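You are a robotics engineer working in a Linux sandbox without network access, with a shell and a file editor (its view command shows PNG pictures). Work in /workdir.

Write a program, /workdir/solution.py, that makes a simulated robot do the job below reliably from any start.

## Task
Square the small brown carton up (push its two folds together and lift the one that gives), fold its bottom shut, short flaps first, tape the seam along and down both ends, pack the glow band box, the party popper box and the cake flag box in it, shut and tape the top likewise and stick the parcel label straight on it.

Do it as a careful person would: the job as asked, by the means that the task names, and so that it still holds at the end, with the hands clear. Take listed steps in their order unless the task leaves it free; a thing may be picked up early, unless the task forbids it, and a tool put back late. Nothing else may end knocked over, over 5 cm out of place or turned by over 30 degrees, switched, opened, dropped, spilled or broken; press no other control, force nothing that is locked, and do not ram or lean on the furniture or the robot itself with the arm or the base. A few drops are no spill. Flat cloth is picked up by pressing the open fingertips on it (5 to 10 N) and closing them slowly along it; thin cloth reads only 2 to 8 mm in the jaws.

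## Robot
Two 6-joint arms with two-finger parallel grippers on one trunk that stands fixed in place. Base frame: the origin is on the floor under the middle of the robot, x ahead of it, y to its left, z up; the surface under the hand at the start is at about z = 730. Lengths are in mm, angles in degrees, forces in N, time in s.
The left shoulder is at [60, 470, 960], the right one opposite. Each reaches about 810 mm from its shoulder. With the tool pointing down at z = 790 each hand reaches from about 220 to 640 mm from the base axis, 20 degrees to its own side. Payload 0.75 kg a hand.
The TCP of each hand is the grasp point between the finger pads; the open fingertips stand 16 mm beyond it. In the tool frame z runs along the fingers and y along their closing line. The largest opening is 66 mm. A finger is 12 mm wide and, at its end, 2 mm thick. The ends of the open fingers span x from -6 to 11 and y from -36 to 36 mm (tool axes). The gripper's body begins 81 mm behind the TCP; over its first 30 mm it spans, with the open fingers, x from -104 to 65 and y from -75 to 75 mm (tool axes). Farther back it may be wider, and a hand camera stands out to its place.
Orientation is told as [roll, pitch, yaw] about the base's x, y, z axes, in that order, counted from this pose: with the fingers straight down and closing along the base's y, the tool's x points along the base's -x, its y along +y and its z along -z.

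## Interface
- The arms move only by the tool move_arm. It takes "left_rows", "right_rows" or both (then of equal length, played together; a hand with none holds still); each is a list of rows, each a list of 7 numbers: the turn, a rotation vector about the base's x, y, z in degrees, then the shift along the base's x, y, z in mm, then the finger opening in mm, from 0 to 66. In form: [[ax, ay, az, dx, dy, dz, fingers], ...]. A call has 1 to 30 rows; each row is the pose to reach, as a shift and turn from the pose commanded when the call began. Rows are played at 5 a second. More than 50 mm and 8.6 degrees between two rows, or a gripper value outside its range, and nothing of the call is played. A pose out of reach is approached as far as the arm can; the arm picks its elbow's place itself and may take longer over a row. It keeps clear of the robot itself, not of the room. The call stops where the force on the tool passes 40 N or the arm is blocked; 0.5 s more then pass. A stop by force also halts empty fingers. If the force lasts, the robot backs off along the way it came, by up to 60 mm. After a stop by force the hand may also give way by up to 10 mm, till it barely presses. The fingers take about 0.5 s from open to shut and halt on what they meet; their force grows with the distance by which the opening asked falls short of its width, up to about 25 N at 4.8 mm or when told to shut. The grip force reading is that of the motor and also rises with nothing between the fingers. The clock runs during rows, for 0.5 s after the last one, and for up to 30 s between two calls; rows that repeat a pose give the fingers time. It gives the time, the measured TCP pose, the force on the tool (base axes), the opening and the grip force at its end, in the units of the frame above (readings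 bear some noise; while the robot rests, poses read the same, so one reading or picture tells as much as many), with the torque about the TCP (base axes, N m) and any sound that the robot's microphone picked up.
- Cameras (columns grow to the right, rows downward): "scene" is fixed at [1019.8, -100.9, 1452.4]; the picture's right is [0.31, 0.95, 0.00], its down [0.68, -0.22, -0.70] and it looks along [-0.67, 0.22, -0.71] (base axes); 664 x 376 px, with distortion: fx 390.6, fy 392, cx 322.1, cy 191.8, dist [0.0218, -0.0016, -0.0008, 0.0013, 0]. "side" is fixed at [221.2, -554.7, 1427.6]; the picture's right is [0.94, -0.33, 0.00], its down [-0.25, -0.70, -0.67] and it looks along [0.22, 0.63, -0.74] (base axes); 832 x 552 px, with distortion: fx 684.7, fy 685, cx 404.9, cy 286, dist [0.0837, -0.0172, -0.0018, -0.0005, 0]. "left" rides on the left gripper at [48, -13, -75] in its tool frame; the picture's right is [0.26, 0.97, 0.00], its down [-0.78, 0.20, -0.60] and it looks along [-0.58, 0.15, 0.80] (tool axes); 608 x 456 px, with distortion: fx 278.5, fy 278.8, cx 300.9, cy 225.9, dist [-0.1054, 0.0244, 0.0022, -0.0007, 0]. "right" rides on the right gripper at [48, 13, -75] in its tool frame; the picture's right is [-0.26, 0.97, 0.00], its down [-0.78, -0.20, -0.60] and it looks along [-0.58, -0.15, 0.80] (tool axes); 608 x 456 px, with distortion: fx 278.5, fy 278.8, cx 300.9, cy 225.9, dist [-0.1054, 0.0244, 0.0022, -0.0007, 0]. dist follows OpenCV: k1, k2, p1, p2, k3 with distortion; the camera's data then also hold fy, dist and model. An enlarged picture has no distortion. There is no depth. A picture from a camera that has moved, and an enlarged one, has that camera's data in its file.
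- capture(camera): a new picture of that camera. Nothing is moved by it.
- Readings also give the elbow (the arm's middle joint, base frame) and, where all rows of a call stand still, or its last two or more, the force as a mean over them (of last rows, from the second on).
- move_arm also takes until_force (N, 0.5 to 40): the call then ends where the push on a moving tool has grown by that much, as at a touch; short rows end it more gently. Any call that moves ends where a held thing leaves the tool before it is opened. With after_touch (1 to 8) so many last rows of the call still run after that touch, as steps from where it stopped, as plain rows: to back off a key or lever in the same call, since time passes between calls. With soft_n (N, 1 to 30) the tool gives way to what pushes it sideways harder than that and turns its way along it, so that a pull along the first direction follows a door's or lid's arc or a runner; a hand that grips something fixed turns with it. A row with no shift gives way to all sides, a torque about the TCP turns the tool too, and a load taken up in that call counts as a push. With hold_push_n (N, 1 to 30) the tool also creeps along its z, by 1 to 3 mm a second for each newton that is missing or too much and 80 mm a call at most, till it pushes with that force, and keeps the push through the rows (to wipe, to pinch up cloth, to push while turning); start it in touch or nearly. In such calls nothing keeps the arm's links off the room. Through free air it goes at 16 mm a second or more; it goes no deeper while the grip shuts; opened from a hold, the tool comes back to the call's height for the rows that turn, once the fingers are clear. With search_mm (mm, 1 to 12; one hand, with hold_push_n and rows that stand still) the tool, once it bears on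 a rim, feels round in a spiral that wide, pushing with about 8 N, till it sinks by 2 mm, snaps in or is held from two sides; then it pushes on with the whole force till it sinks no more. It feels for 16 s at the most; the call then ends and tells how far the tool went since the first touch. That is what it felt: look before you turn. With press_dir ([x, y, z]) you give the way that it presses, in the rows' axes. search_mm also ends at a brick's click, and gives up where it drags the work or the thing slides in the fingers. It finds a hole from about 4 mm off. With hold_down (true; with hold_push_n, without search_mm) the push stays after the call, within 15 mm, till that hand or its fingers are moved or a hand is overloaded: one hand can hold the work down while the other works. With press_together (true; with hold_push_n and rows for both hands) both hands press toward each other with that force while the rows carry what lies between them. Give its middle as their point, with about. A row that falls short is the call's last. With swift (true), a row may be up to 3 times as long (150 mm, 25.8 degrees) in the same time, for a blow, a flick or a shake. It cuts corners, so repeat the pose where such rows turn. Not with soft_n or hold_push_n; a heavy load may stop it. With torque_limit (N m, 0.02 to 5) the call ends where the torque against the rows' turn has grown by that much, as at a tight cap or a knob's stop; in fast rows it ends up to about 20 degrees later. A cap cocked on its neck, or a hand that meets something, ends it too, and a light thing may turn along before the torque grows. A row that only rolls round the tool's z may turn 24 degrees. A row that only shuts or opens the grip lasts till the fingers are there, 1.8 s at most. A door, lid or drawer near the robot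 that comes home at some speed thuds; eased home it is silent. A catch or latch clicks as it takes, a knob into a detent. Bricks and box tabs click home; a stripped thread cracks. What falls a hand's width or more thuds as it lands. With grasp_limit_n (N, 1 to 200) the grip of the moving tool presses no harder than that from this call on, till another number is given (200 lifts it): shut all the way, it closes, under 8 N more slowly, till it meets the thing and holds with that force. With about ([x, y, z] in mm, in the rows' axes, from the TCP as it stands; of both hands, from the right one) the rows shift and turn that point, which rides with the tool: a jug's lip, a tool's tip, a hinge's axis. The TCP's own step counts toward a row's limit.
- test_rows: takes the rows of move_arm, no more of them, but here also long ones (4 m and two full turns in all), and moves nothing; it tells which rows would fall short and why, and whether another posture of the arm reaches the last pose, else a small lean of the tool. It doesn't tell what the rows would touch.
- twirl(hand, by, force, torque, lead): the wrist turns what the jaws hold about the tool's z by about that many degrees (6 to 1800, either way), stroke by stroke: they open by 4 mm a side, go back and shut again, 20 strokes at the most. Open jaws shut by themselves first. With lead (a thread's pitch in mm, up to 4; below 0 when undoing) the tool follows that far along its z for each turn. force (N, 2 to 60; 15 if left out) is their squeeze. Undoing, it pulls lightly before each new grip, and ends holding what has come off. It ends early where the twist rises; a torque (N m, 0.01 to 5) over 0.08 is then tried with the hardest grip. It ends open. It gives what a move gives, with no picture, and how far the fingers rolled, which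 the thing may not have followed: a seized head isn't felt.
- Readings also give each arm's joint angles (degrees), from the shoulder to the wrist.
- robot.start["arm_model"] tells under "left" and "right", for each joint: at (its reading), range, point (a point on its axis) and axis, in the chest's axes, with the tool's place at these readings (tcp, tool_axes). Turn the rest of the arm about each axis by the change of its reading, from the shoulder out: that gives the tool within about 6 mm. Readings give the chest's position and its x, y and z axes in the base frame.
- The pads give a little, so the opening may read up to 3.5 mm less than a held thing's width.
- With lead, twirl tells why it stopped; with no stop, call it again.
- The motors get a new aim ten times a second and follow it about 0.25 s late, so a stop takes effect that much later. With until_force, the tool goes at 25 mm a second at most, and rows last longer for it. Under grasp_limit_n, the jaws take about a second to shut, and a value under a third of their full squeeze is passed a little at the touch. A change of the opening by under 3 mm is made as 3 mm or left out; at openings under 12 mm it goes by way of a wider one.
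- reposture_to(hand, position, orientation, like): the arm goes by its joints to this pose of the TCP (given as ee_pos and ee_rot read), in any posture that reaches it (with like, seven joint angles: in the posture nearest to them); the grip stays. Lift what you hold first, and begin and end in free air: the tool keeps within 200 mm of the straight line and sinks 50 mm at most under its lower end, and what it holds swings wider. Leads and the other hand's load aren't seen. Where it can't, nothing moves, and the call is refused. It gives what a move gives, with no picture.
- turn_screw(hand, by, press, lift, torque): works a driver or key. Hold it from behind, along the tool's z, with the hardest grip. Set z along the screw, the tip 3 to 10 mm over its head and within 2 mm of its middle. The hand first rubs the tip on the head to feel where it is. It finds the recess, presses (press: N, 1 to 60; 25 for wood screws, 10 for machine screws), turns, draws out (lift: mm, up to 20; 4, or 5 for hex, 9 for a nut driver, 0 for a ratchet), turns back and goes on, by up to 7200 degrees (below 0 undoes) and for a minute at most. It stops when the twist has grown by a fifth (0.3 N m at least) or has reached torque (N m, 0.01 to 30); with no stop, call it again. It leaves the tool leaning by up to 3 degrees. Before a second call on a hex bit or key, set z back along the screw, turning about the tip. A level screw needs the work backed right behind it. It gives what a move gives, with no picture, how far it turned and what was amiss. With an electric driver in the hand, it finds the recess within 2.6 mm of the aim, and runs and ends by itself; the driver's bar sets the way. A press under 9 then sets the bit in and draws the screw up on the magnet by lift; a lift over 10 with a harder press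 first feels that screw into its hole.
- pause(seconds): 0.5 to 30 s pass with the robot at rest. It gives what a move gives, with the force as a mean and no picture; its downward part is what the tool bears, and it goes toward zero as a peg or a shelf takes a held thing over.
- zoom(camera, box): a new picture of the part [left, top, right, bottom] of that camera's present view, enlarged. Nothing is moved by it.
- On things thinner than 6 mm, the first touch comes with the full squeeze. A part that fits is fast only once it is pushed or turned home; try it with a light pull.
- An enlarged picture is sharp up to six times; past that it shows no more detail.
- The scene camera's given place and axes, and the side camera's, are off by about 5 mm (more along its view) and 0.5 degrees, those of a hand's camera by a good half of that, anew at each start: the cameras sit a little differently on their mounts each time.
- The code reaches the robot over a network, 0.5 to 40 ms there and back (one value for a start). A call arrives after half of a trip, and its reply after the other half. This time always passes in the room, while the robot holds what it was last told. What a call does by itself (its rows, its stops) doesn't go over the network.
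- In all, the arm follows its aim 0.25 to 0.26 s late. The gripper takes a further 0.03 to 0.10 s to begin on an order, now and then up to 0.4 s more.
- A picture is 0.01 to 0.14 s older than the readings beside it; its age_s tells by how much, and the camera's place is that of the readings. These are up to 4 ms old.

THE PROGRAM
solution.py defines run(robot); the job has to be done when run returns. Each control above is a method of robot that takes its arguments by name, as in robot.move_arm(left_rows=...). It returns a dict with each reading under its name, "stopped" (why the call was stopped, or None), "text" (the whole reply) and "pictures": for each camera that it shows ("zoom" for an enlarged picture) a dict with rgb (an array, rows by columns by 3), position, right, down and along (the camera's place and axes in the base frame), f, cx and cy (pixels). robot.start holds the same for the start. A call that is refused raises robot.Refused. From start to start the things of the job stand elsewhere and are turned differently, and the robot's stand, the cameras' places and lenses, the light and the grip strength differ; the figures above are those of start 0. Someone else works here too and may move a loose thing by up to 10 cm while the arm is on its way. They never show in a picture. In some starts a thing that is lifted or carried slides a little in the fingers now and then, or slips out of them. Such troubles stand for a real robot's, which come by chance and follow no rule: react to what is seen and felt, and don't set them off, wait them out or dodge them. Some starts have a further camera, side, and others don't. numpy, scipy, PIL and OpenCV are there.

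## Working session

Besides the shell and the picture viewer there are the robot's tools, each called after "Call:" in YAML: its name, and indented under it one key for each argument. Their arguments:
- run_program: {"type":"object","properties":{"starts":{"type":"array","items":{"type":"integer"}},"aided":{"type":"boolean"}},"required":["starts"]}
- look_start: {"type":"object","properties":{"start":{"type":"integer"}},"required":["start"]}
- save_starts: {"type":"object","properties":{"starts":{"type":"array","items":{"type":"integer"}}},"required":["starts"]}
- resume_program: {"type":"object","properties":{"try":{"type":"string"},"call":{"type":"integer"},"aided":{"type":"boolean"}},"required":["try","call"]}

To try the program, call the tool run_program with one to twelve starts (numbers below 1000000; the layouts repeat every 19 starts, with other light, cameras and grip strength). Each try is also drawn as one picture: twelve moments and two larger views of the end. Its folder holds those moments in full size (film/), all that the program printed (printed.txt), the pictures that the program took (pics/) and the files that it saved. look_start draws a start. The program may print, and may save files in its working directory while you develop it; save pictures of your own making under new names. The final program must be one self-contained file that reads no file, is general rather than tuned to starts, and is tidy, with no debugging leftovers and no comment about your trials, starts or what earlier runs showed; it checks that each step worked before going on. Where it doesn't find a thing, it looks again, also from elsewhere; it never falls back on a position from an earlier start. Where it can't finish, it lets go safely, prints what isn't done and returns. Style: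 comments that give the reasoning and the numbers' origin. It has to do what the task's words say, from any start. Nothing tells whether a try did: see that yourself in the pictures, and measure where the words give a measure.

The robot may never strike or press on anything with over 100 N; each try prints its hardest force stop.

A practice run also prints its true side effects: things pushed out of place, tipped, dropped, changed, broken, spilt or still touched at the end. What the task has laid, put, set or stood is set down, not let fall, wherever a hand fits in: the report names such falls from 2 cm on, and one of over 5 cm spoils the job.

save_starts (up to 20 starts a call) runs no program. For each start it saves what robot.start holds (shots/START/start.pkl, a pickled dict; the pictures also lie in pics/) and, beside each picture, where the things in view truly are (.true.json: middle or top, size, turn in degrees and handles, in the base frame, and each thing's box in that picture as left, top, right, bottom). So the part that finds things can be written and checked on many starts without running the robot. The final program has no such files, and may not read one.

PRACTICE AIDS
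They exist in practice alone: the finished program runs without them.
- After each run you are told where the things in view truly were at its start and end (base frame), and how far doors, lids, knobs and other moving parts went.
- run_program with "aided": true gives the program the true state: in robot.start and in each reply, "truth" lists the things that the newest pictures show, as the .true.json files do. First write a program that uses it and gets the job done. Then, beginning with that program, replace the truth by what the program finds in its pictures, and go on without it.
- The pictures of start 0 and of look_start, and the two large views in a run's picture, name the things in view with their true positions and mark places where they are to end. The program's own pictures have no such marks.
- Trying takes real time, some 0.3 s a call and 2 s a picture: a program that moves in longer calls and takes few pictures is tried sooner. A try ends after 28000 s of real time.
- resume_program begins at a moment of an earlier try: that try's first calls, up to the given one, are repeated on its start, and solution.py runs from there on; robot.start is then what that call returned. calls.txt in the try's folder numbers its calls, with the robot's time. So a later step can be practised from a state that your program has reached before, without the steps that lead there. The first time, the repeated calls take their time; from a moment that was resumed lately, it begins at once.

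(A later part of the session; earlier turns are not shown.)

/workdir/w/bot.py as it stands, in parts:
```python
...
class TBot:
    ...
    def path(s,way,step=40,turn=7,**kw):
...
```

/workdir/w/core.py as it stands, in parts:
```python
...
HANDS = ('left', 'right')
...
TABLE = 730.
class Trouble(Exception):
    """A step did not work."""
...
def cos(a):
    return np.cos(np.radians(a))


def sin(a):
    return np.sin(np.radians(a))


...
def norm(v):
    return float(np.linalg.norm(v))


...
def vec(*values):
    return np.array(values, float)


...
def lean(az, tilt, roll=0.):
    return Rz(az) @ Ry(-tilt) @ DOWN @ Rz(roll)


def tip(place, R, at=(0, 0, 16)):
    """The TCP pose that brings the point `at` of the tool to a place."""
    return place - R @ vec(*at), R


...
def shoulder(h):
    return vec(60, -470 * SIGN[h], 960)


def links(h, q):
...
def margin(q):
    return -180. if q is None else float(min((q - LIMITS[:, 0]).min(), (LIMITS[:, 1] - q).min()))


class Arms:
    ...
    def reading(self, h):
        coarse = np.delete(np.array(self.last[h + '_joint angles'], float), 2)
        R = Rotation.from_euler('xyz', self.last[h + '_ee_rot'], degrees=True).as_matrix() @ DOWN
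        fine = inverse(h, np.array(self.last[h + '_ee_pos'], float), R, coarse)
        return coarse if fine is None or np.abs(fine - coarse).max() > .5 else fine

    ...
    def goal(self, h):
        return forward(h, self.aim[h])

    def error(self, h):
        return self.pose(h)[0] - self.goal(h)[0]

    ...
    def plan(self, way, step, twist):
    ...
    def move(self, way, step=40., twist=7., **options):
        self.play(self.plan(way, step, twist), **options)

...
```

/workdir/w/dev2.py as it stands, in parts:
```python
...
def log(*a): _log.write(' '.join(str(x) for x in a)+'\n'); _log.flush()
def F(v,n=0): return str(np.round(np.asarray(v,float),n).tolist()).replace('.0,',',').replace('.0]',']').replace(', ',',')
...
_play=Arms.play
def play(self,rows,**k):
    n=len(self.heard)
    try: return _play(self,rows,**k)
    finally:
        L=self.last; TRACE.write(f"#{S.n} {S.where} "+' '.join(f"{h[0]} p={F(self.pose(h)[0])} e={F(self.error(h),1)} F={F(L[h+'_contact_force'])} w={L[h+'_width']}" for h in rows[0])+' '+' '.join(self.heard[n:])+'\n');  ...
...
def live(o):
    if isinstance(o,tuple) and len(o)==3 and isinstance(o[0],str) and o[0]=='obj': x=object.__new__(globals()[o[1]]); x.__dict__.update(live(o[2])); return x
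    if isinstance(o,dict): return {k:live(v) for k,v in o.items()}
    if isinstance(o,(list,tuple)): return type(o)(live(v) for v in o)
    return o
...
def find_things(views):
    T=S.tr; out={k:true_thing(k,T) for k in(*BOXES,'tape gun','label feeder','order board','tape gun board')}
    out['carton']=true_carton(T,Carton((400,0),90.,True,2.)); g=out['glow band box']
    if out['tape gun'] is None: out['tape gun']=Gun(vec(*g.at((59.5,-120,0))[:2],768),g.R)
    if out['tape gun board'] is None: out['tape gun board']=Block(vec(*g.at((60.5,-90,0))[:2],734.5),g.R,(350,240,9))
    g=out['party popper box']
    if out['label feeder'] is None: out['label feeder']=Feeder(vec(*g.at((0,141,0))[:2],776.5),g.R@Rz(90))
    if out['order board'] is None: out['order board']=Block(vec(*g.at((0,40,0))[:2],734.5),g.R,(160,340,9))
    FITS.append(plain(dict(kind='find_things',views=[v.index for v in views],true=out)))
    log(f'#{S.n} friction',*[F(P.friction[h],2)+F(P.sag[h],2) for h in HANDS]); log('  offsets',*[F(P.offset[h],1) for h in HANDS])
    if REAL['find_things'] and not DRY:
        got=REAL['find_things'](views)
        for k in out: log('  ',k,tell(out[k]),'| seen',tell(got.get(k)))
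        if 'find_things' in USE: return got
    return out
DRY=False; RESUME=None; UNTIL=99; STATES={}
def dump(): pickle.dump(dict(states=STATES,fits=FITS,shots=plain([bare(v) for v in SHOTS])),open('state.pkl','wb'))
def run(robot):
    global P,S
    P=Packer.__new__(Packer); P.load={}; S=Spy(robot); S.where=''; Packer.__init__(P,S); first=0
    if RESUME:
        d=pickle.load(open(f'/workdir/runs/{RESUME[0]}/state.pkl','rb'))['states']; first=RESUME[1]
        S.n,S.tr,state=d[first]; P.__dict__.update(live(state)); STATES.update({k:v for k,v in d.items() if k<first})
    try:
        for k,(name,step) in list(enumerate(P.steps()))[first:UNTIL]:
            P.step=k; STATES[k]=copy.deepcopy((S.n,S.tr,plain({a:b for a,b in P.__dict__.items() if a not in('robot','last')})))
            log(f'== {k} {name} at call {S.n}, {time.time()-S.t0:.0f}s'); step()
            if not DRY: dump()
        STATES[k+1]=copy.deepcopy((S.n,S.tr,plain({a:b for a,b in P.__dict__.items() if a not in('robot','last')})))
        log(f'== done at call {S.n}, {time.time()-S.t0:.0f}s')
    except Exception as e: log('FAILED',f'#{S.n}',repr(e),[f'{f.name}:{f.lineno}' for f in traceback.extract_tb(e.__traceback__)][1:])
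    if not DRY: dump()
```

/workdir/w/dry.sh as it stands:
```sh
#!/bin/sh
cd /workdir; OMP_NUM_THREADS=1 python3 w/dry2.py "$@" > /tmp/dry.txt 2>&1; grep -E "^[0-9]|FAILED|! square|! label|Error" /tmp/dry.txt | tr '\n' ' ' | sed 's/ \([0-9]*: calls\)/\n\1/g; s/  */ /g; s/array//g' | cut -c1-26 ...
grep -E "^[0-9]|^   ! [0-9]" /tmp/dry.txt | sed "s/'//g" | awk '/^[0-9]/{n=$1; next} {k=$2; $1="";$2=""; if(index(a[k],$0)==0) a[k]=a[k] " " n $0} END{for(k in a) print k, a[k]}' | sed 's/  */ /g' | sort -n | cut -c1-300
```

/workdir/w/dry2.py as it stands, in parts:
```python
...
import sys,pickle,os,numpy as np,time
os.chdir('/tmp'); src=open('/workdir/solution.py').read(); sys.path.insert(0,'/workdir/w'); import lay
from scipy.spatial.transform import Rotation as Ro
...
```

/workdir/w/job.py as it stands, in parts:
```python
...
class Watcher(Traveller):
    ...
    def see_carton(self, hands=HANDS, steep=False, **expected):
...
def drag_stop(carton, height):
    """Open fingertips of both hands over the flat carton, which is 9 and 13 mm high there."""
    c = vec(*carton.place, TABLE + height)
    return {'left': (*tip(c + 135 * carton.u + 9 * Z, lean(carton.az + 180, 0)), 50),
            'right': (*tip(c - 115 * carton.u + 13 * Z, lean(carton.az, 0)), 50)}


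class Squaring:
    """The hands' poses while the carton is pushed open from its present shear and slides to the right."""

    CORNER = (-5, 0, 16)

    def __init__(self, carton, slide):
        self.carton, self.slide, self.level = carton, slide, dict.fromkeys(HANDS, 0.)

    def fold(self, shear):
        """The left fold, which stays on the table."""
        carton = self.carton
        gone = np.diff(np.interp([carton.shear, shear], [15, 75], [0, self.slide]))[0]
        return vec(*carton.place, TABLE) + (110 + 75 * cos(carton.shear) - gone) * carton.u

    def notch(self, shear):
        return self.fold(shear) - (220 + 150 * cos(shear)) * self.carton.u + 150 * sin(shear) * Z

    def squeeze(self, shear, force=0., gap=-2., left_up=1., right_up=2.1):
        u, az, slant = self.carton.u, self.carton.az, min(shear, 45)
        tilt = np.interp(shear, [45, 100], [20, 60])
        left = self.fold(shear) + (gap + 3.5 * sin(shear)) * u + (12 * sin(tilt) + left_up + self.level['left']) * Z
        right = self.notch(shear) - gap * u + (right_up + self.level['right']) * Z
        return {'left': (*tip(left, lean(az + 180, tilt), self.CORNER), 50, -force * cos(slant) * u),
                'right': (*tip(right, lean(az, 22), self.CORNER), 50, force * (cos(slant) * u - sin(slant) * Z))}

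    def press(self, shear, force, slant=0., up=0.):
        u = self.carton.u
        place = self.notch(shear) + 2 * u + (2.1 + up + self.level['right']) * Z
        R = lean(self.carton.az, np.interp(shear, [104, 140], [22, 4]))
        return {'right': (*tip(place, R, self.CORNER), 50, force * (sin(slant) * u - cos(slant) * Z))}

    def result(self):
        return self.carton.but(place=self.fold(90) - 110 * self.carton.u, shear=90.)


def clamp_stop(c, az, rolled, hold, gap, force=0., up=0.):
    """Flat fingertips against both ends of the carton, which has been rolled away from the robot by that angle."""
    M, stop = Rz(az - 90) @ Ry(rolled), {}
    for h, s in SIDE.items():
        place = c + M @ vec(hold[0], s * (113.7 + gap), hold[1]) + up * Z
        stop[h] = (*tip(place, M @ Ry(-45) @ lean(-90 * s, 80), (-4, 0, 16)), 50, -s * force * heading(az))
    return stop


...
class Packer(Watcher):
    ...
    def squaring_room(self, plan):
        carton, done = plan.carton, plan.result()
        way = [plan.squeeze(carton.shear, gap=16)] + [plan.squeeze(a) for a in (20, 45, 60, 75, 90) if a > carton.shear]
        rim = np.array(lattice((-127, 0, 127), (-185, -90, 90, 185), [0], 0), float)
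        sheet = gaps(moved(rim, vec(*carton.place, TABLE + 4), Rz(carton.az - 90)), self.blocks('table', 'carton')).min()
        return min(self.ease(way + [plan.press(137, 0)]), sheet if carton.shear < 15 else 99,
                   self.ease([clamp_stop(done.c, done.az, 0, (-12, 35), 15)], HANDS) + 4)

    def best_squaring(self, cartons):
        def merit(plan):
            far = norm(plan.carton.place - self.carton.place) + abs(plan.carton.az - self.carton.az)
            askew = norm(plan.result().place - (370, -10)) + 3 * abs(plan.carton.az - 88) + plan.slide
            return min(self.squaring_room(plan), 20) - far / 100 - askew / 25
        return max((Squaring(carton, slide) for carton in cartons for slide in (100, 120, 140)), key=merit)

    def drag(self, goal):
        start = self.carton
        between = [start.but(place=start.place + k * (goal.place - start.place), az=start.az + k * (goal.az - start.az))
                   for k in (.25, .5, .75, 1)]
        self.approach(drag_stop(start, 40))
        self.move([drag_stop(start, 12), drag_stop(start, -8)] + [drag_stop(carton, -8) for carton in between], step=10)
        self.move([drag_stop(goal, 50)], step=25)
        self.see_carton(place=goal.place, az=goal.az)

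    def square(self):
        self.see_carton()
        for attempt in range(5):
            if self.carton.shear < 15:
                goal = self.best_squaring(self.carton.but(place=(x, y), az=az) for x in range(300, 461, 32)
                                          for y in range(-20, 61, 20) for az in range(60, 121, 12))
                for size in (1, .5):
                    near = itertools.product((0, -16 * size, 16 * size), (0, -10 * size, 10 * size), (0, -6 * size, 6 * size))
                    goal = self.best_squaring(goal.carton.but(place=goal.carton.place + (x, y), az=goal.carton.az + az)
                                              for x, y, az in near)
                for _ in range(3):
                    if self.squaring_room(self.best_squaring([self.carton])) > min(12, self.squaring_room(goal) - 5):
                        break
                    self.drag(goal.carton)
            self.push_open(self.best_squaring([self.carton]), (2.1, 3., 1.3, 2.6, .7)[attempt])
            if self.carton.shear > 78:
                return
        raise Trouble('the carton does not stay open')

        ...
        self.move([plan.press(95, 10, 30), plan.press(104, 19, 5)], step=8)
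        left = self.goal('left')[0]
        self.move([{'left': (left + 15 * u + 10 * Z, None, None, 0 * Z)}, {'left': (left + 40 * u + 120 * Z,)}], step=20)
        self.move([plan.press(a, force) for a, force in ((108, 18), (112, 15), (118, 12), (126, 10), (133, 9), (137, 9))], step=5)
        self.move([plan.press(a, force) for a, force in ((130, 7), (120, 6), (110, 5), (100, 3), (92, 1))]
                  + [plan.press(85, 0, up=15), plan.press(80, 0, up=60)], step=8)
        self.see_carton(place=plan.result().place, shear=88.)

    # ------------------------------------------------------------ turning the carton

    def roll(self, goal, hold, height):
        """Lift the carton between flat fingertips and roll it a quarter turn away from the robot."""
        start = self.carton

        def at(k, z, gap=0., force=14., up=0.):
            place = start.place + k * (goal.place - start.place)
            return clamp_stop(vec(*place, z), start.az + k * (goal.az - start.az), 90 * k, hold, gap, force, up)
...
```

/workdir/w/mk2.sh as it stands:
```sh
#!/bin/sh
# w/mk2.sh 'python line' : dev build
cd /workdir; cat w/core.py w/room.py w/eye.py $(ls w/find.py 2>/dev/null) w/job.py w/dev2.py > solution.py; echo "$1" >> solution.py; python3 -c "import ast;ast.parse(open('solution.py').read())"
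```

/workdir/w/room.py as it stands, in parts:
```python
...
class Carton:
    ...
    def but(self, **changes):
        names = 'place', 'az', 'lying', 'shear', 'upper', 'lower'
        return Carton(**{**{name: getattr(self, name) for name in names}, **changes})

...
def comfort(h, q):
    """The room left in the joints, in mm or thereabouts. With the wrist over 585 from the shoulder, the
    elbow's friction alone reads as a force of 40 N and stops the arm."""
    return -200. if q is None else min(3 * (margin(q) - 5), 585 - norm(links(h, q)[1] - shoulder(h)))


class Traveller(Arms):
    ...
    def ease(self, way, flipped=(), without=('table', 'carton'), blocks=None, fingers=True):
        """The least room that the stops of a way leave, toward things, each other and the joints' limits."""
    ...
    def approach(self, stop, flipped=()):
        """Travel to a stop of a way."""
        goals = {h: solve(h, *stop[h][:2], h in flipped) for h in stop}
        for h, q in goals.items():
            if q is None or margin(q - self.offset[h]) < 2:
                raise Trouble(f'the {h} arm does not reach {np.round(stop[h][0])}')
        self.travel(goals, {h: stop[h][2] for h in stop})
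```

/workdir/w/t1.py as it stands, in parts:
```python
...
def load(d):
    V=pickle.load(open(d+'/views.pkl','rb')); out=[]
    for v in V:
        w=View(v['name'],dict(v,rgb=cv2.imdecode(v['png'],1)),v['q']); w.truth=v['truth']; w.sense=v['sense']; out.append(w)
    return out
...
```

```bash
cd /workdir; cat > w/ed.py <<'E'
def sub(f,a,b):
    f='/workdir/w/'+f; s=open(f).read(); assert s.count(a)==1,(a,s.count(a)); open(f,'w').write(s.replace(a,b))
def span(f,a,b,new):
    f='/workdir/w/'+f; s=open(f).read(); assert s.count(a)==1,(a,s.count(a)); i=s.index(a); j=s.index(b,i+1) if b else len(s); open(f,'w').write(s[:i]+new+s[j:])
E
python3 - <<'E'
import sys; sys.path.insert(0,'/workdir/w'); from ed import *
sub('room.py',"min(3 * (margin(q) - 5), 585 - norm(links(h, q)[1] - shoulder(h)))","min(3 * (margin(q) - 5), 585 - norm(links(h, q)[1] - shoulder(h)), 2 * (abs(q[4]) - 8))")
span('job.py',"class Squaring:","def clamp_stop",'''class Squaring:
    """The hands' poses while the carton is pushed open from its present shear and slides to the right."""

    CORNER = (-5, 0, 16)

    def __init__(self, carton, slide):
        self.carton, self.slide, self.felt = carton, slide, {h: np.zeros(3) for h in HANDS}

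    def fold(self, shear):
        """The left fold, which stays on the table."""
        carton = self.carton
        gone = np.diff(np.interp([carton.shear, shear], [15, 75], [0, self.slide]))[0]
        return vec(*carton.place, TABLE) + (110 + 75 * cos(carton.shear) - gone) * carton.u

    def notch(self, shear):
        return self.fold(shear) - (220 + 150 * cos(shear)) * self.carton.u + 150 * sin(shear) * Z

    def left(self, shear, gap=-2., up=1., force=0., down=0.):
        u, tilt = self.carton.u, np.interp(shear, [45, 100], [20, 60])
        place = self.fold(shear) + (gap + 3.5 * sin(shear)) * u + (12 * sin(tilt) + up) * Z + self.felt['left']
        push = -force * cos(min(shear, 45)) * u - down * Z
        return {'left': (*tip(place, lean(self.carton.az + 180, tilt), self.CORNER), 50, push)}

    def right(self, shear, gap=-2., up=1., force=0., slant=None):
        u, slant = self.carton.u, min(shear, 45) if slant is None else slant
        place = self.notch(shear) - gap * u + up * Z + self.felt['right']
        R = lean(self.carton.az, np.interp(shear, [104, 140], [22, 4]))
        return {'right': (*tip(place, R, self.CORNER), 50, force * (cos(slant) * u - sin(slant) * Z))}

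    def both(self, shear, gap=-2., up=1., force=0.):
        return {**self.left(shear, gap, up, force), **self.right(shear, gap, up, force)}

    def result(self):
        return self.carton.but(place=self.fold(90) - 110 * self.carton.u, shear=90.)


''')
sub('job.py',"way = [plan.squeeze(carton.shear, gap=16)] + [plan.squeeze(a) for a in (20, 45, 60, 75, 90) if a > carton.shear]",
 "way = [plan.both(carton.shear, 7)] + [plan.both(a) for a in (20, 45, 60, 75, 90) if a > carton.shear]")
sub('job.py',"self.ease(way + [plan.press(137, 0)])","self.ease(way + [plan.right(135), plan.left(90, 10, 8)])")
span('job.py',"        self.move([drag_stop(start, 12), drag_stop(start, -8)]","        self.see_carton(place=goal",'''        self.move([drag_stop(start, 12), drag_stop(start, -6)], step=10)
        pressed = {h: self.error(h) for h in HANDS}
        self.move([drag_stop(carton, -6) for carton in between], step=10)
        behind = {h: (self.error(h) - pressed[h]) * (X + Y) for h in HANDS}
        self.move([{h: (self.goal(h)[0] - behind[h],) for h in HANDS}, drag_stop(goal, 4), drag_stop(goal, 50)], step=12)
''')
span('job.py',"            self.push_open(self.best_squaring([self.carton]), (2.1","    # ------------------------------------------------------------ turning",'''            self.push_open(self.best_squaring([self.carton]), (3.1, 2.2, 3.8, 1.4)[attempt % 4])
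            if self.carton.shear > 78:
                return
        raise Trouble('the carton does not stay open')

    def pinch_folds(self, plan, height):
        u = plan.carton.u
        self.move([plan.both(2, 7, 14), {**plan.left(2, 7, -3.5), **plan.right(2, 7, -4.2)}], step=8)
        plan.felt = {h: (self.error(h)[2] - 3.5) * Z + (9 + self.error('left') @ u) * u for h in HANDS}
        asked = height - 1.5
        for _ in range(5):
            self.move([{**plan.left(2, up=-1, down=4), **plan.right(2, gap, asked)} for gap in (10, -5)], step=3)
            plan.felt['right'] += (3 + self.error('right') @ u) * u
            self.move([{**plan.left(2, -2, -1, 9, 6), **plan.right(2, -2, asked, 15)}], step=3)
            miss = asked + self.error('right')[2] - height
            if abs(miss) < 1.2:
                break
            asked -= np.clip(.7 * miss, -1.5, 1.5)
        self.move([{**plan.left(a, -2, -1, force, 6), **plan.right(a, -2, asked, 20)} for a, force in ((4, 12), (10, 14))], step=4)

    def push_open(self, plan, height):
        start, u = plan.carton.shear, plan.carton.u
        self.approach(plan.both(start, 7, 40))
        if start < 15:
            self.pinch_folds(plan, height)
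        else:
            self.move([plan.both(start, 12, 4), plan.both(start, 7), plan.both(start, force=3), plan.both(start, force=8)], step=4)
        at = max(start, 10)
        for angles in ((15, 20), (25, 30, 35, 40, 45), (50, 55, 60, 65, 70), (75, 80, 85, 90)):
            if at < 50 and (self.error('right') - self.error('left')) @ u > 7:
                self.move([plan.both(at, 4, 10), plan.both(at, 7, 60)], step=15)
                self.see_carton()
                return
            way = [plan.both(a, force=np.interp(a, [15, 45, 75], [20, 12, 8])) for a in angles if a > at]
            if way:
                self.move(way, step=4 if angles[0] < 20 else 8)
                at = angles[-1]
        self.move([plan.right(95, force=10, slant=60), plan.right(104, force=19, slant=85)], step=8)
        self.move([plan.left(90, 10, 8), plan.left(90, 62, 175)], step=20)
        self.move([plan.right(a, force=force, slant=90) for a, force in ((108, 18), (112, 15), (118, 12), (126, 10), (135, 9))], step=5)
        self.move([plan.right(a, force=force, slant=90) for a, force in ((130, 7), (120, 6), (110, 5), (100, 3), (92, 1))]
                  + [plan.right(85, up=16), plan.right(80, up=60)], step=8)
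        self.see_carton(place=plan.result().place, shear=88.)

''')
sub('job.py',"for attempt in range(5):\n            if self.carton.shear < 15:","for attempt in range(8):\n            if self.carton.shear < 15:")
sub('job.py',"self.squaring_room(goal) - 5)","self.squaring_room(goal) - 3)")
# harness: automatic resume, lag data
span('dev2.py',"    if RESUME:\n","    try:\n        for k,",'''    if robot.start['clock']>1:
        import glob
        key=lambda r:np.r_[r['left_joint angles'],r['right_joint angles']]
        for f in sorted(glob.glob('/workdir/runs/*/keys.pkl'))[::-1]:
            c=[(np.abs(q-key(robot.start)).max()+abs(t-robot.start['clock'])/20,k) for k,(t,q) in pickle.load(open(f,'rb')).items()]
            if min(c)[0]<1.5 and os.path.dirname(f)!=os.getcwd() and (not RESUME or any(r in f for r in RESUME)): break
        else: log('no state'); return
        d=pickle.load(open(f.replace('keys','state'),'rb'))['states']; first=min(c)[1]; log('resumed',f,first,round(min(c)[0],2))
        S.n,S.tr,state=d[first]; P.__dict__.update(live(state)); STATES.update({k:v for k,v in d.items() if k<first})
        KEYS.update({k:v for k,v in pickle.load(open(f,'rb')).items() if k<first})
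''')
sub('dev2.py',"            log(f'== {k} {name} at","            KEYS[k]=(P.last['clock'],np.r_[P.last['left_joint angles'],P.last['right_joint angles']])\n            log(f'== {k} {name} at")
sub('dev2.py',"        log(f'== done","        KEYS[k+1]=(P.last['clock'],np.r_[P.last['left_joint angles'],P.last['right_joint angles']])\n        log(f'== done")
sub('dev2.py',"def dump(): pickle.dump(dict(states=STATES,","KEYS={}; LAGS=[]\ndef dump(): pickle.dump(KEYS,open('keys.pkl','wb')); pickle.dump(dict(lags=LAGS,states=STATES,")
sub('dev2.py',"    n=len(self.heard)\n    try: return _play(self,rows,**k)\n","    n=len(self.heard); before=dict(self.sent),{h:self.reading(h) for h in HANDS}\n    try:\n        _play(self,rows,**k)\n        for h in rows[0]: LAGS.append(dict(h=h,where=S.where,step=P.step,sent=self.sent[h],read=self.reading(h),sense=self.sense[h],aim=self.aim[h],trim=self.trim[h],push=self.push[h],load=self.load[h] is not None,sent0=before[0][h],read0=before[1][h],rows=np.array([r[h][0] for r in rows[-4:]]),n=len(rows)))\n")
sub('dev2.py',"log(f'#{S.n} friction',*[F(P.friction[h],2)+F(P.sag[h],2) for h in HANDS]); log('  offsets',*[F(P.offset[h],1) for h in HANDS])","pass")
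sub('dev2.py',"[f'{f.name}:{f.lineno}' for f in traceback.extract_tb(e.__traceback__)][1:])","[f'{f.name}:{f.lineno}' for f in traceback.extract_tb(e.__traceback__)][1:]) if not isinstance(e,Stopped) else log('FAILED',f'#{S.n}',[f'{f.name}:{f.lineno}' for f in traceback.extract_tb(e.__traceback__)][1:])")
E
w/mk2.sh ''; w/dry.sh | cut -c1-200 | sed 's/! label.*//'
```

```text
0: calls 508 pics 110 robot 996s cpu 10s ! square [372,40] az 84.0 sh 2 120 20 
1: calls 499 pics 108 robot 980s cpu 10s ! square [430,30] az 90.0 sh 2 120 13 
2: calls 501 pics 110 robot 944s cpu 9s ! square [332,60] az 84.0 sh 2 120 21 
3: calls 508 pics 110 robot 989s cpu 10s ! square [356,25] az 87.0 sh 2 100 20 
4: calls 507 pics 110 robot 989s cpu 10s ! square [388,10] az 105.0 sh 2 100 14 
5: calls 519 pics 112 robot 1024s cpu 10s ! square [388,30] az 69.0 sh 2 100 6 
6: calls 513 pics 112 robot 985s cpu 10s ! square [412,20] az 72.0 sh 2 100 6 
7: calls 508 pics 110 robot 991s cpu 9s ! square [340,35] az 87.0 sh 2 100 5 
8: calls 502 pics 110 robot 946s cpu 8s ! square [284,25] az 90.0 sh 2 140 16 
9: calls 518 pics 112 robot 1018s cpu 11s ! square [388,50] az 72.0 sh 2 100 12 
10: calls 508 pics 110 robot 991s cpu 9s ! square [396,10] az 108.0 sh 2 100 14 
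11: calls 494 pics 110 robot 924s cpu 8s ! square [380,-15] az 87.0 sh 2 100 21 
12: calls 507 pics 110 robot 988s cpu 8s ! square [340,50] az 87.0 sh 2 100 15 
13: calls 508 pics 110 robot 988s cpu 9s ! square [388,30] az 90.0 sh 2 100 7 
14: calls 507 pics 110 robot 988s cpu 8s ! square [348,40] az 93.0 sh 2 100 20 
15: calls 501 pics 110 robot 948s cpu 8s ! square [308,55] az 84.0 sh 2 120 13 
16: calls 518 pics 112 robot 1013s cpu 10s ! square [444,5] az 84.0 sh 2 [ 100 12 
17: calls 508 pics 110 robot 990s cpu 8s ! square [356,50] az 87.0 sh 2 120 13 
18: calls 508 pics 110 robot 991s cpu 8s ! square [372,25] az 87.0 sh 2 100 20 

0:calibrate:788 1: {r reach: -8} 4: {r reach: -6} 6: {r reach: 2} 17: {r reach: 5}
1:pinch_folds:1039 5: {l party popper box: 7, r q4: 7, r glow band box: 2} 6: {l party popper box: 5, l label feeder: 5, r tape gun board: 3} 7: {l party popper box: 3, l label feeder: 7, l order boar
1:pinch_folds:1043 5: {l party popper box: 7, r q4: 7, r glow band box: 4} 5: {l party popper box: 7, r q4: 8} 6: {l party popper box: 5, l label feeder: 5, r tape gun board: 5} 6: {l party popper box
1:pinch_folds:1045 5: {l party popper box: 7} 6: {l party popper box: 5, l label feeder: 5} 7: {l party popper box: 2, l label feeder: 7, l order board: 6} 13: {l party popper box: 8, l order board: 6
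1:pinch_folds:1050 5: {l party popper box: 7} 6: {l party popper box: 4, l label feeder: 5} 7: {l party popper box: 2, l label feeder: 6, l order board: 6} 13: {l party popper box: 8, l order board: 6
1:push_open:1067 5: {l party popper box: 7} 5: {l order board: 6} 6: {l party popper box: 4, l label feeder: 5} 6: {l order board: 5} 7: {l party popper box: 2, l label feeder: 6, l order board: 6} 7:
1:push_open:1070 5: {l party popper box: 8, l order board: 6} 6: {l party popper box: 5, l order board: 6} 7: {l party popper box: -8, l order board: 6} 9: {l party popper box: 8, l order board: 7} 12
1:push_open:1071 16: {r reach: 7}
5:take_gun:1254 13: {r back of the bench: 7}
7:strip:1322 0: {r joints: 7}
7:take_gun:1254 13: {r back of the bench: 7}
8:roll:1092 4: {l label feeder: 4} 10: {l label feeder: 1} 11: {l label feeder: 7}
8:turn_over:1116 0: {l reach: 1}
11:pack:1360 0: {l label feeder: 7} 10: {l label feeder: 6}
11:pack:1386 0: {l reach: 6}
11:pack:1392 0: {l reach: 6}
12:pack:1358 10: {l stand: 3}
12:pack:1360 10: {l stand: -5}
12:pack:1361 10: {l stand: -5}
12:pack:1362 10: {l stand: -5}
15:take_gun:1254 13: {r back of the bench: 7}
16:shove:1139 0: {l q4: 7} 0: {r q4: 6}
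17:take_gun:1254 13: {r back of the bench: 7}
18:dab:1463 0: {hands: 0} 5: {hands: 8} 5: {hands: -7} 9: {hands: 6} 9: {hands: -9} 16: {hands: 7} 16: {hands: -8}
18:label:1474 0: {hands: 5} 5: {hands: 0} 9: {hands: -2} 16: {hands: -1}
18:label:1478 9: {r reach: 6} 16: {r reach: 2}
```

```bash
cd /workdir; python3 - <<'E'
import sys; sys.path.insert(0,'/workdir/w'); from ed import *
sub('job.py',"plan.left(90, 10, 8), plan.left(90, 62, 175)","plan.left(90, 12, 8), plan.left(90, 54, 175)")
sub('job.py',"[plan.right(135), plan.left(90, 10, 8)]","[plan.right(135), plan.left(90, 12, 8), plan.left(90, 20, 40)]")
E
w/mk2.sh ''; w/dry.sh 7 13 | cut -c1-150 | head -12
```

```text
7: calls 508 pics 110 robot 991s cpu 8s ! square [340,35] az 87.0 sh 2 100 4 ! label (0, 90) ['left'] [350,0] az 84.0 sh (15, ['left'], ([390.76638874
13: calls 508 pics 110 robot 988s cpu 8s ! square [388,30] az 90.0 sh 2 100 7 ! label (0, 90) ['left'] [350,0] az 84.0 sh (15, ['left'], ([390.7663887

1:pinch_folds:1039 7: {l party popper box: 3, l label feeder: 7, l order board: 6, r glow band box: 1} 13: {l order board: 6, r glow band box: 2}
1:pinch_folds:1043 7: {l party popper box: 2, l label feeder: 7, l order board: 6, r glow band box: 3} 7: {l party popper box: 2, l label feeder: 7, l
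1:pinch_folds:1045 7: {l party popper box: 2, l label feeder: 7, l order board: 6} 13: {l party popper box: 8, l order board: 6}
1:pinch_folds:1050 7: {l party popper box: 2, l label feeder: 6, l order board: 6} 13: {l party popper box: 8, l order board: 6}
1:push_open:1067 7: {l party popper box: 2, l label feeder: 6, l order board: 6} 7: {l party popper box: 6} 7: {l order board: 2} 13: {l party popper 
1:push_open:1070 7: {l party popper box: -9, l order board: 6} 13: {l party popper box: -4, l order board: 6}
5:take_gun:1254 13: {r back of the bench: 7}
7:strip:1322 7: {r joints: 7}
7:take_gun:1254 13: {r back of the bench: 7}
```

Call:
run_program:
  starts: [19,24,26,29]
  aided: true

```text
start 19: the program ran to its end; ended at 286 s after 145 calls; force stops 0; side effects: ship carton back bottom is still touched; ship carton front bottom is still touched; picture: runs/079_start19/film.png
truly, at the start (base frame, mm): small brown carton middle [415.0, 80.0, 732.0], turned -111.0 degrees; glow band box middle [407.0, -246.0, 757.0], turned -5.0 degrees; small brown carton inside top [373.0, 96.0, 808.0], turned -111.0 degrees; party popper box middle [438.0, 362.0, 760.0], turned -93.0 degrees; cake flag box middle [353.0, 366.0, 755.0], turned -93.0 degrees; parcel label middle [553.0, 355.0, 814.0], turned -93.0 degrees; small brown carton back bottom flap middle [278.0, -28.0, 741.0], turned to 0.0 degrees (shut 90.0, open 0.0); small brown carton right bottom flap middle [269.0, -62.0, 734.0], turned to -0.0 degrees (shut 90.0, open 0.0); small brown carton back wall middle [361.0, -60.0, 741.0], turned to 178.0 degrees (shut 90.0, open 0.0); small brown carton right wall middle [348.0, -93.0, 734.0], turned to 2.0 degrees (shut 90.0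, open 0.0); order board middle [478.0, 360.0, 734.0], turned -93.0 degrees; label feeder middle [579.0, 354.0, 776.0], turned -93.0 degrees; small brown carton front bottom flap middle [332.0, 112.0, 732.0], turned to 0.0 degrees (shut 90.0, open 0.0); small brown carton back top flap middle [444.0, -92.0, 741.0], turned to 0.0 degrees (shut 90.0, open 0.0); small brown carton right top flap middle [427.0, -124.0, 734.0], turned to -0.0 degrees (shut 90.0, open 0.0); small brown carton left bottom flap middle [348.0, 143.0, 738.0], turned to 0.0 degrees (shut 90.0, open 0.0)
truly, at the end (base frame, mm): small brown carton middle [277.0, 15.0, 856.0], turned -96.0 degrees; glow band box middle [407.0, -246.0, 757.0], turned -5.0 degrees; small brown carton inside top [353.0, 7.0, 901.0], turned -96.0 degrees; party popper box middle [438.0, 362.0, 760.0], turned -93.0 degrees; cake flag box middle [353.0, 366.0, 755.0], turned -93.0 degrees; parcel label middle [553.0, 355.0, 814.0], turned -93.0 degrees; small brown carton left bottom flap middle [360.0, 77.0, 903.0], turned to 90.0 degrees (shut 90.0, open 0.0); small brown carton left wall middle [366.0, 115.0, 856.0], turned to 87.5 degrees (shut 90.0, open 0.0); small brown carton front bottom flap middle [315.0, 11.0, 907.0], turned to 90.3 degrees (shut 90.0, open 0.0); small brown carton back bottom flap middle [391.0, -4.0, 907.0], turned to 90.3 degrees (shut 90.0, open 0.0); small brown carton back wall middle [429.0, -8.0, 856.0], turned to 92.5 degrees (shut 90.0, open 0.0); small brown carton right bottom flap middle [346.0, -70.0, 903.0], turned to 90.0 degrees (shut 90.0, open 0.0); small brown carton left top flap middle [366.0, 115.0, 772.0], turned to -0.0 degrees (shut 90.0, open 0.0); small brown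 carton front top flap middle [277.0, 15.0, 768.0], turned to -0.5 degrees (shut 90.0, open 0.0); small brown carton back top flap middle [428.0, -8.0, 768.0], turned to 0.9 degrees (shut 90.0, open 0.0); small brown carton right wall middle [340.0, -108.0, 856.0], turned to 87.5 degrees (shut 90.0, open 0.0)
truly, parts that move: small brown carton back bottom flap turns from 90 (shut) to 0 (open) degrees: 0 at the start, 0 to 90.3 on the way, 90.3 at the end; small brown carton right bottom flap turns from 90 (shut) to 0 (open) degrees: -0 at the start, -0 to 125.4 on the way, 90 at the end; small brown carton back wall turns from 90 (shut) to 0 (open) degrees: 178 at the start, 45 to 178 on the way, 92.5 at the end; small brown carton right wall turns from 90 (shut) to 0 (open) degrees: 2 at the start, 2 to 135 on the way, 87.5 at the end; small brown carton front bottom flap turns from 90 (shut) to 0 (open) degrees: 0 at the start, 0 to 90.3 on the way, 90.3 at the end; small brown carton back top flap turns from 90 (shut) to 0 (open) degrees: 0 at the start, 0 to 11 on the way, 0.9 at the end; small brown carton right top flap turns from 90 (shut) to 0 (open) degrees: -0 at the start, -0 to -0 on the way, -0 at the end; small brown carton left bottom flap turns from 90 (shut) to 0 (open) degrees: 0 at the start, 0 to 129.7 on the way, 90 at the end

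start 24: the program ran to its end; ended at 280 s after 145 calls; force stops 0; side effects: ship carton back bottom is still touched; ship carton front bottom is still touched; picture: runs/079_start24/film.png
truly, at the start (base frame, mm): small brown carton middle [317.0, 84.0, 732.0], turned -75.0 degrees; glow band box middle [329.0, -228.0, 757.0], turned 1.0 degrees; small brown carton inside top [274.0, 73.0, 808.0], turned -75.0 degrees; party popper box middle [448.0, 334.0, 760.0], turned 88.0 degrees; cake flag box middle [533.0, 331.0, 755.0], turned 88.0 degrees; parcel label middle [333.0, 337.0, 814.0], turned 88.0 degrees; label feeder middle [307.0, 338.0, 776.0], turned 88.0 degrees; small brown carton back wall middle [355.0, -61.0, 741.0], turned to 178.0 degrees (shut 90.0, open 0.0); order board middle [408.0, 335.0, 734.0], turned 88.0 degrees; small brown carton back top flap middle [441.0, -38.0, 741.0], turned to 0.0 degrees (shut 90.0, open 0.0); small brown carton back bottom flap middle [269.0, -84.0, 741.0], turned to 0.0 degrees (shut 90.0, open 0.0); small brown carton left wall middle [308.0, 118.0, 738.0], turned to 2.0 degrees (shut 90.0, open 0.0); small brown carton front top flap middle [403.0, 107.0, 732.0], turned to 0.0 degrees (shut 90.0, open 0.0); small brown carton front bottom flap middle [231.0, 61.0, 732.0], turned to 0.0 degrees (shut 90.0, open 0.0); small brown carton left top flap middle [390.0, 140.0, 738.0], turned to 0.0 degrees (shut 90.0, open 0.0); small brown carton left bottom flap middle [226.0, 96.0, 738.0], turned to 0.0 degrees (shut 90.0, open 0.0)
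truly, at the end (base frame, mm): small brown carton middle [301.0, 13.0, 856.0], turned -99.0 degrees; glow band box middle [329.0, -228.0, 757.0], turned 1.0 degrees; small brown carton inside top [377.0, 1.0, 901.0], turned -99.0 degrees; party popper box middle [448.0, 334.0, 760.0], turned 88.0 degrees; cake flag box middle [533.0, 331.0, 755.0], turned 88.0 degrees; parcel label middle [333.0, 337.0, 814.0], turned 88.0 degrees; small brown carton left bottom flap middle [386.0, 71.0, 903.0], turned to 90.0 degrees (shut 90.0, open 0.0); small brown carton left wall middle [394.0, 109.0, 856.0], turned to 87.6 degrees (shut 90.0, open 0.0); small brown carton back bottom flap middle [414.0, -10.0, 907.0], turned to 90.3 degrees (shut 90.0, open 0.0); small brown carton front bottom flap middle [339.0, 7.0, 907.0], turned to 90.3 degrees (shut 90.0, open 0.0); small brown carton back wall middle [452.0, -16.0, 856.0], turned to 92.4 degrees (shut 90.0, open 0.0); small brown carton right bottom flap middle [367.0, -75.0, 903.0], turned to 90.0 degrees (shut 90.0, open 0.0); small brown carton left top flap middle [394.0, 109.0, 771.0], turned to -0.0 degrees (shut 90.0, open 0.0); small brown carton back top flap middle [450.0, -16.0, 768.0], turned to 2.8 degrees (shut 90.0, open 0.0); small brown carton front top flap middle [302.0, 13.0, 768.0], turned to 0.9 degrees (shut 90.0, open 0.0); small brown carton right wall middle [360.0, -112.0, 856.0], turned to 87.6 degrees (shut 90.0, open 0.0)
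truly, parts that move: small brown carton back wall turns from 90 (shut) to 0 (open) degrees: 178 at the start, 45 to 178 on the way, 92.4 at the end; small brown carton back top flap turns from 90 (shut) to 0 (open) degrees: 0 at the start, -0.1 to 14.5 on the way, 2.8 at the end; small brown carton back bottom flap turns from 90 (shut) to 0 (open) degrees: 0 at the start, 0 to 90.3 on the way, 90.3 at the end; small brown carton left wall turns from 90 (shut) to 0 (open) degrees: 2 at the start, 2 to 135 on the way, 87.6 at the end; small brown carton front top flap turns from 90 (shut) to 0 (open) degrees: 0 at the start, -11.8 to 1.6 on the way, 0.9 at the end; small brown carton front bottom flap turns from 90 (shut) to 0 (open) degrees: 0 at the start, 0 to 90.3 on the way, 90.3 at the end; small brown carton left top flap turns from 90 (shut) to 0 (open) degrees: 0 at the start, 0 to 0 on the way, -0 at the end; small brown carton left bottom flap turns from 90 (shut) to 0 (open) degrees: 0 at the start, 0 to 130.2 on the way, 90 at the end

start 26: the program ran to its end; ended at 285 s after 145 calls; force stops 0; side effects: ship carton back bottom is still touched; ship carton front bottom is still touched; picture: runs/079_start26/film.png
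truly, at the start (base frame, mm): small brown carton middle [380.0, 105.0, 732.0], turned -90.0 degrees; glow band box middle [350.0, -225.0, 757.0], turned 0.0 degrees; small brown carton inside top [335.0, 105.0, 808.0], turned -90.0 degrees; party popper box middle [360.0, 335.0, 760.0], turned -90.0 degrees; cake flag box middle [275.0, 335.0, 755.0], turned -90.0 degrees; parcel label middle [475.0, 335.0, 814.0], turned -90.0 degrees; order board middle [400.0, 335.0, 734.0], turned -90.0 degrees; label feeder middle [501.0, 335.0, 776.0], turned -90.0 degrees; small brown carton back bottom flap middle [291.0, -45.0, 741.0], turned to 0.0 degrees (shut 90.0, open 0.0); small brown carton back wall middle [380.0, -45.0, 741.0], turned to 178.0 degrees (shut 90.0, open 0.0); small brown carton right bottom flap middle [295.0, -80.0, 734.0], turned to -0.0 degrees (shut 90.0, open 0.0); small brown carton left wall middle [380.0, 140.0, 738.0], turned to 2.0 degrees (shut 90.0, open 0.0); small brown carton left bottom flap middle [295.0, 140.0, 738.0], turned to 0.0 degrees (shut 90.0, open 0.0); small brown carton front bottom flap middle [291.0, 105.0, 732.0], turned to 0.0 degrees (shut 90.0, open 0.0); yellow birthday t-shirt middle [350.0, 619.0, 758.0], its own corners (two of the hem, then the upper outer ends) [[287.0, 637.0, 732.0], [316.0, 550.0, 732.0], [346.0, 523.0, 731.0], [306.0, 701.0, 731.0]], the middle of its top edge [450.0, 598.0, 732.0], 20% lying open; small brown carton left top flap middle [465.0, 140.0, 738.0], turned to 0.0 degrees (shut 90.0, open 0.0)
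truly, at the end (base frame, mm): small brown carton middle [279.0, 7.0, 856.0], turned -97.0 degrees; glow band box middle [350.0, -225.0, 757.0], turned 0.0 degrees; small brown carton inside top [355.0, -2.0, 901.0], turned -97.0 degrees; party popper box middle [360.0, 335.0, 760.0], turned -90.0 degrees; cake flag box middle [275.0, 335.0, 755.0], turned -90.0 degrees; parcel label middle [475.0, 335.0, 814.0], turned -90.0 degrees; small brown carton left bottom flap middle [363.0, 68.0, 903.0], turned to 90.0 degrees (shut 90.0, open 0.0); small brown carton left wall middle [369.0, 105.0, 856.0], turned to 87.6 degrees (shut 90.0, open 0.0); small brown carton front bottom flap middle [317.0, 2.0, 907.0], turned to 90.3 degrees (shut 90.0, open 0.0); small brown carton back bottom flap middle [393.0, -13.0, 907.0], turned to 90.3 degrees (shut 90.0, open 0.0); small brown carton back wall middle [431.0, -18.0, 856.0], turned to 92.4 degrees (shut 90.0, open 0.0); small brown carton right bottom flap middle [347.0, -79.0, 903.0], turned to 90.0 degrees (shut 90.0, open 0.0); small brown carton left top flap middle [369.0, 105.0, 772.0], turned to 0.0 degrees (shut 90.0, open 0.0); small brown carton back top flap middle [431.0, -18.0, 768.0], turned to 0.4 degrees (shut 90.0, open 0.0); small brown carton front top flap middle [280.0, 7.0, 768.0], turned to 0.4 degrees (shut 90.0, open 0.0); small brown carton right wall middle [341.0, -116.0, 856.0], turned to 87.6 degrees (shut 90.0, open 0.0)
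truly, parts that move: small brown carton back bottom flap turns from 90 (shut) to 0 (open) degrees: 0 at the start, 0 to 90.3 on the way, 90.3 at the end; small brown carton back wall turns from 90 (shut) to 0 (open) degrees: 178 at the start, 45 to 178 on the way, 92.4 at the end; small brown carton right bottom flap turns from 90 (shut) to 0 (open) degrees: -0 at the start, -0 to 120.1 on the way, 90 at the end; small brown carton left wall turns from 90 (shut) to 0 (open) degrees: 2 at the start, 2 to 135 on the way, 87.6 at the end; small brown carton left bottom flap turns from 90 (shut) to 0 (open) degrees: 0 at the start, 0 to 126.3 on the way, 90 at the end; small brown carton front bottom flap turns from 90 (shut) to 0 (open) degrees: 0 at the start, -0.1 to 90.3 on the way, 90.3 at the end; small brown carton left top flap turns from 90 (shut) to 0 (open) degrees: 0 at the start, 0 to 0 on the way, 0 at the end; small brown carton front top flap turns from 90 (shut) to 0 (open) degrees: 0 at the start, -8.4 to 2 on the way, 0.4 at the end

start 29: the program ran to its end; ended at 318 s after 167 calls; force stops 0; side effects: ship carton back bottom is still touched; ship carton front bottom is still touched; picture: runs/079_start29/film.png
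truly, at the start (base frame, mm): small brown carton middle [347.0, 59.0, 732.0], turned -102.0 degrees; glow band box middle [312.0, -261.0, 757.0], turned -11.0 degrees; small brown carton inside top [303.0, 68.0, 808.0], turned -102.0 degrees; party popper box middle [320.0, 323.0, 760.0], turned -86.0 degrees; cake flag box middle [236.0, 317.0, 755.0], turned -86.0 degrees; parcel label middle [435.0, 331.0, 814.0], turned -86.0 degrees; small brown carton back wall middle [317.0, -88.0, 741.0], turned to 178.0 degrees (shut 90.0, open 0.0); small brown carton back top flap middle [404.0, -106.0, 741.0], turned to 0.0 degrees (shut 90.0, open 0.0); small brown carton left wall middle [354.0, 94.0, 738.0], turned to 2.0 degrees (shut 90.0, open 0.0); small brown carton front top flap middle [434.0, 41.0, 732.0], turned to 0.0 degrees (shut 90.0, open 0.0); small brown carton left top flap middle [437.0, 77.0, 738.0], turned to 0.0 degrees (shut 90.0, open 0.0); small brown carton back bottom flap middle [230.0, -70.0, 741.0], turned to 0.0 degrees (shut 90.0, open 0.0); small brown carton front bottom flap middle [260.0, 77.0, 732.0], turned to 0.0 degrees (shut 90.0, open 0.0); small brown carton left bottom flap middle [271.0, 111.0, 738.0], turned to 0.0 degrees (shut 90.0, open 0.0); label feeder middle [461.0, 332.0, 776.0], turned -86.0 degrees; order board middle [360.0, 326.0, 734.0], turned -86.0 degrees
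truly, at the end (base frame, mm): small brown carton middle [282.0, 11.0, 856.0], turned -98.0 degrees; glow band box middle [312.0, -261.0, 757.0], turned -11.0 degrees; small brown carton inside top [359.0, 1.0, 901.0], turned -98.0 degrees; party popper box middle [320.0, 323.0, 760.0], turned -86.0 degrees; cake flag box middle [236.0, 317.0, 755.0], turned -86.0 degrees; parcel label middle [435.0, 331.0, 814.0], turned -86.0 degrees; small brown carton left bottom flap middle [367.0, 72.0, 903.0], turned to 90.0 degrees (shut 90.0, open 0.0); small brown carton left wall middle [373.0, 109.0, 856.0], turned to 88.3 degrees (shut 90.0, open 0.0); small brown carton front bottom flap middle [320.0, 6.0, 907.0], turned to 90.3 degrees (shut 90.0, open 0.0); small brown carton back bottom flap middle [396.0, -9.0, 907.0], turned to 90.3 degrees (shut 90.0, open 0.0); small brown carton back wall middle [434.0, -14.0, 856.0], turned to 91.7 degrees (shut 90.0, open 0.0); small brown carton right bottom flap middle [350.0, -75.0, 903.0], turned to 90.0 degrees (shut 90.0, open 0.0); small brown carton left top flap middle [373.0, 109.0, 771.0], turned to -0.0 degrees (shut 90.0, open 0.0); small brown carton front top flap middle [280.0, 11.0, 768.0], turned to -2.8 degrees (shut 90.0, open 0.0); small brown carton back top flap middle [429.0, -13.0, 767.0], turned to 7.6 degrees (shut 90.0, open 0.0); small brown carton right wall middle [343.0, -112.0, 856.0], turned to 88.3 degrees (shut 90.0, open 0.0)
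truly, parts that move: small brown carton back wall turns from 90 (shut) to 0 (open) degrees: 178 at the start, 45 to 178 on the way, 91.7 at the end; small brown carton back top flap turns from 90 (shut) to 0 (open) degrees: 0 at the start, -0.2 to 14.6 on the way, 7.6 at the end; small brown carton left wall turns from 90 (shut) to 0 (open) degrees: 2 at the start, 2 to 135 on the way, 88.3 at the end; small brown carton front top flap turns from 90 (shut) to 0 (open) degrees: 0 at the start, -10.5 to 1.1 on the way, -2.8 at the end; small brown carton left top flap turns from 90 (shut) to 0 (open) degrees: 0 at the start, 0 to 0 on the way, -0 at the end; small brown carton back bottom flap turns from 90 (shut) to 0 (open) degrees: 0 at the start, 0 to 90.3 on the way, 90.3 at the end; small brown carton front bottom flap turns from 90 (shut) to 0 (open) degrees: 0 at the start, 0 to 90.3 on the way, 90.3 at the end; small brown carton left bottom flap turns from 90 (shut) to 0 (open) degrees: 0 at the start, 0 to 127.5 on the way, 90 at the end
```

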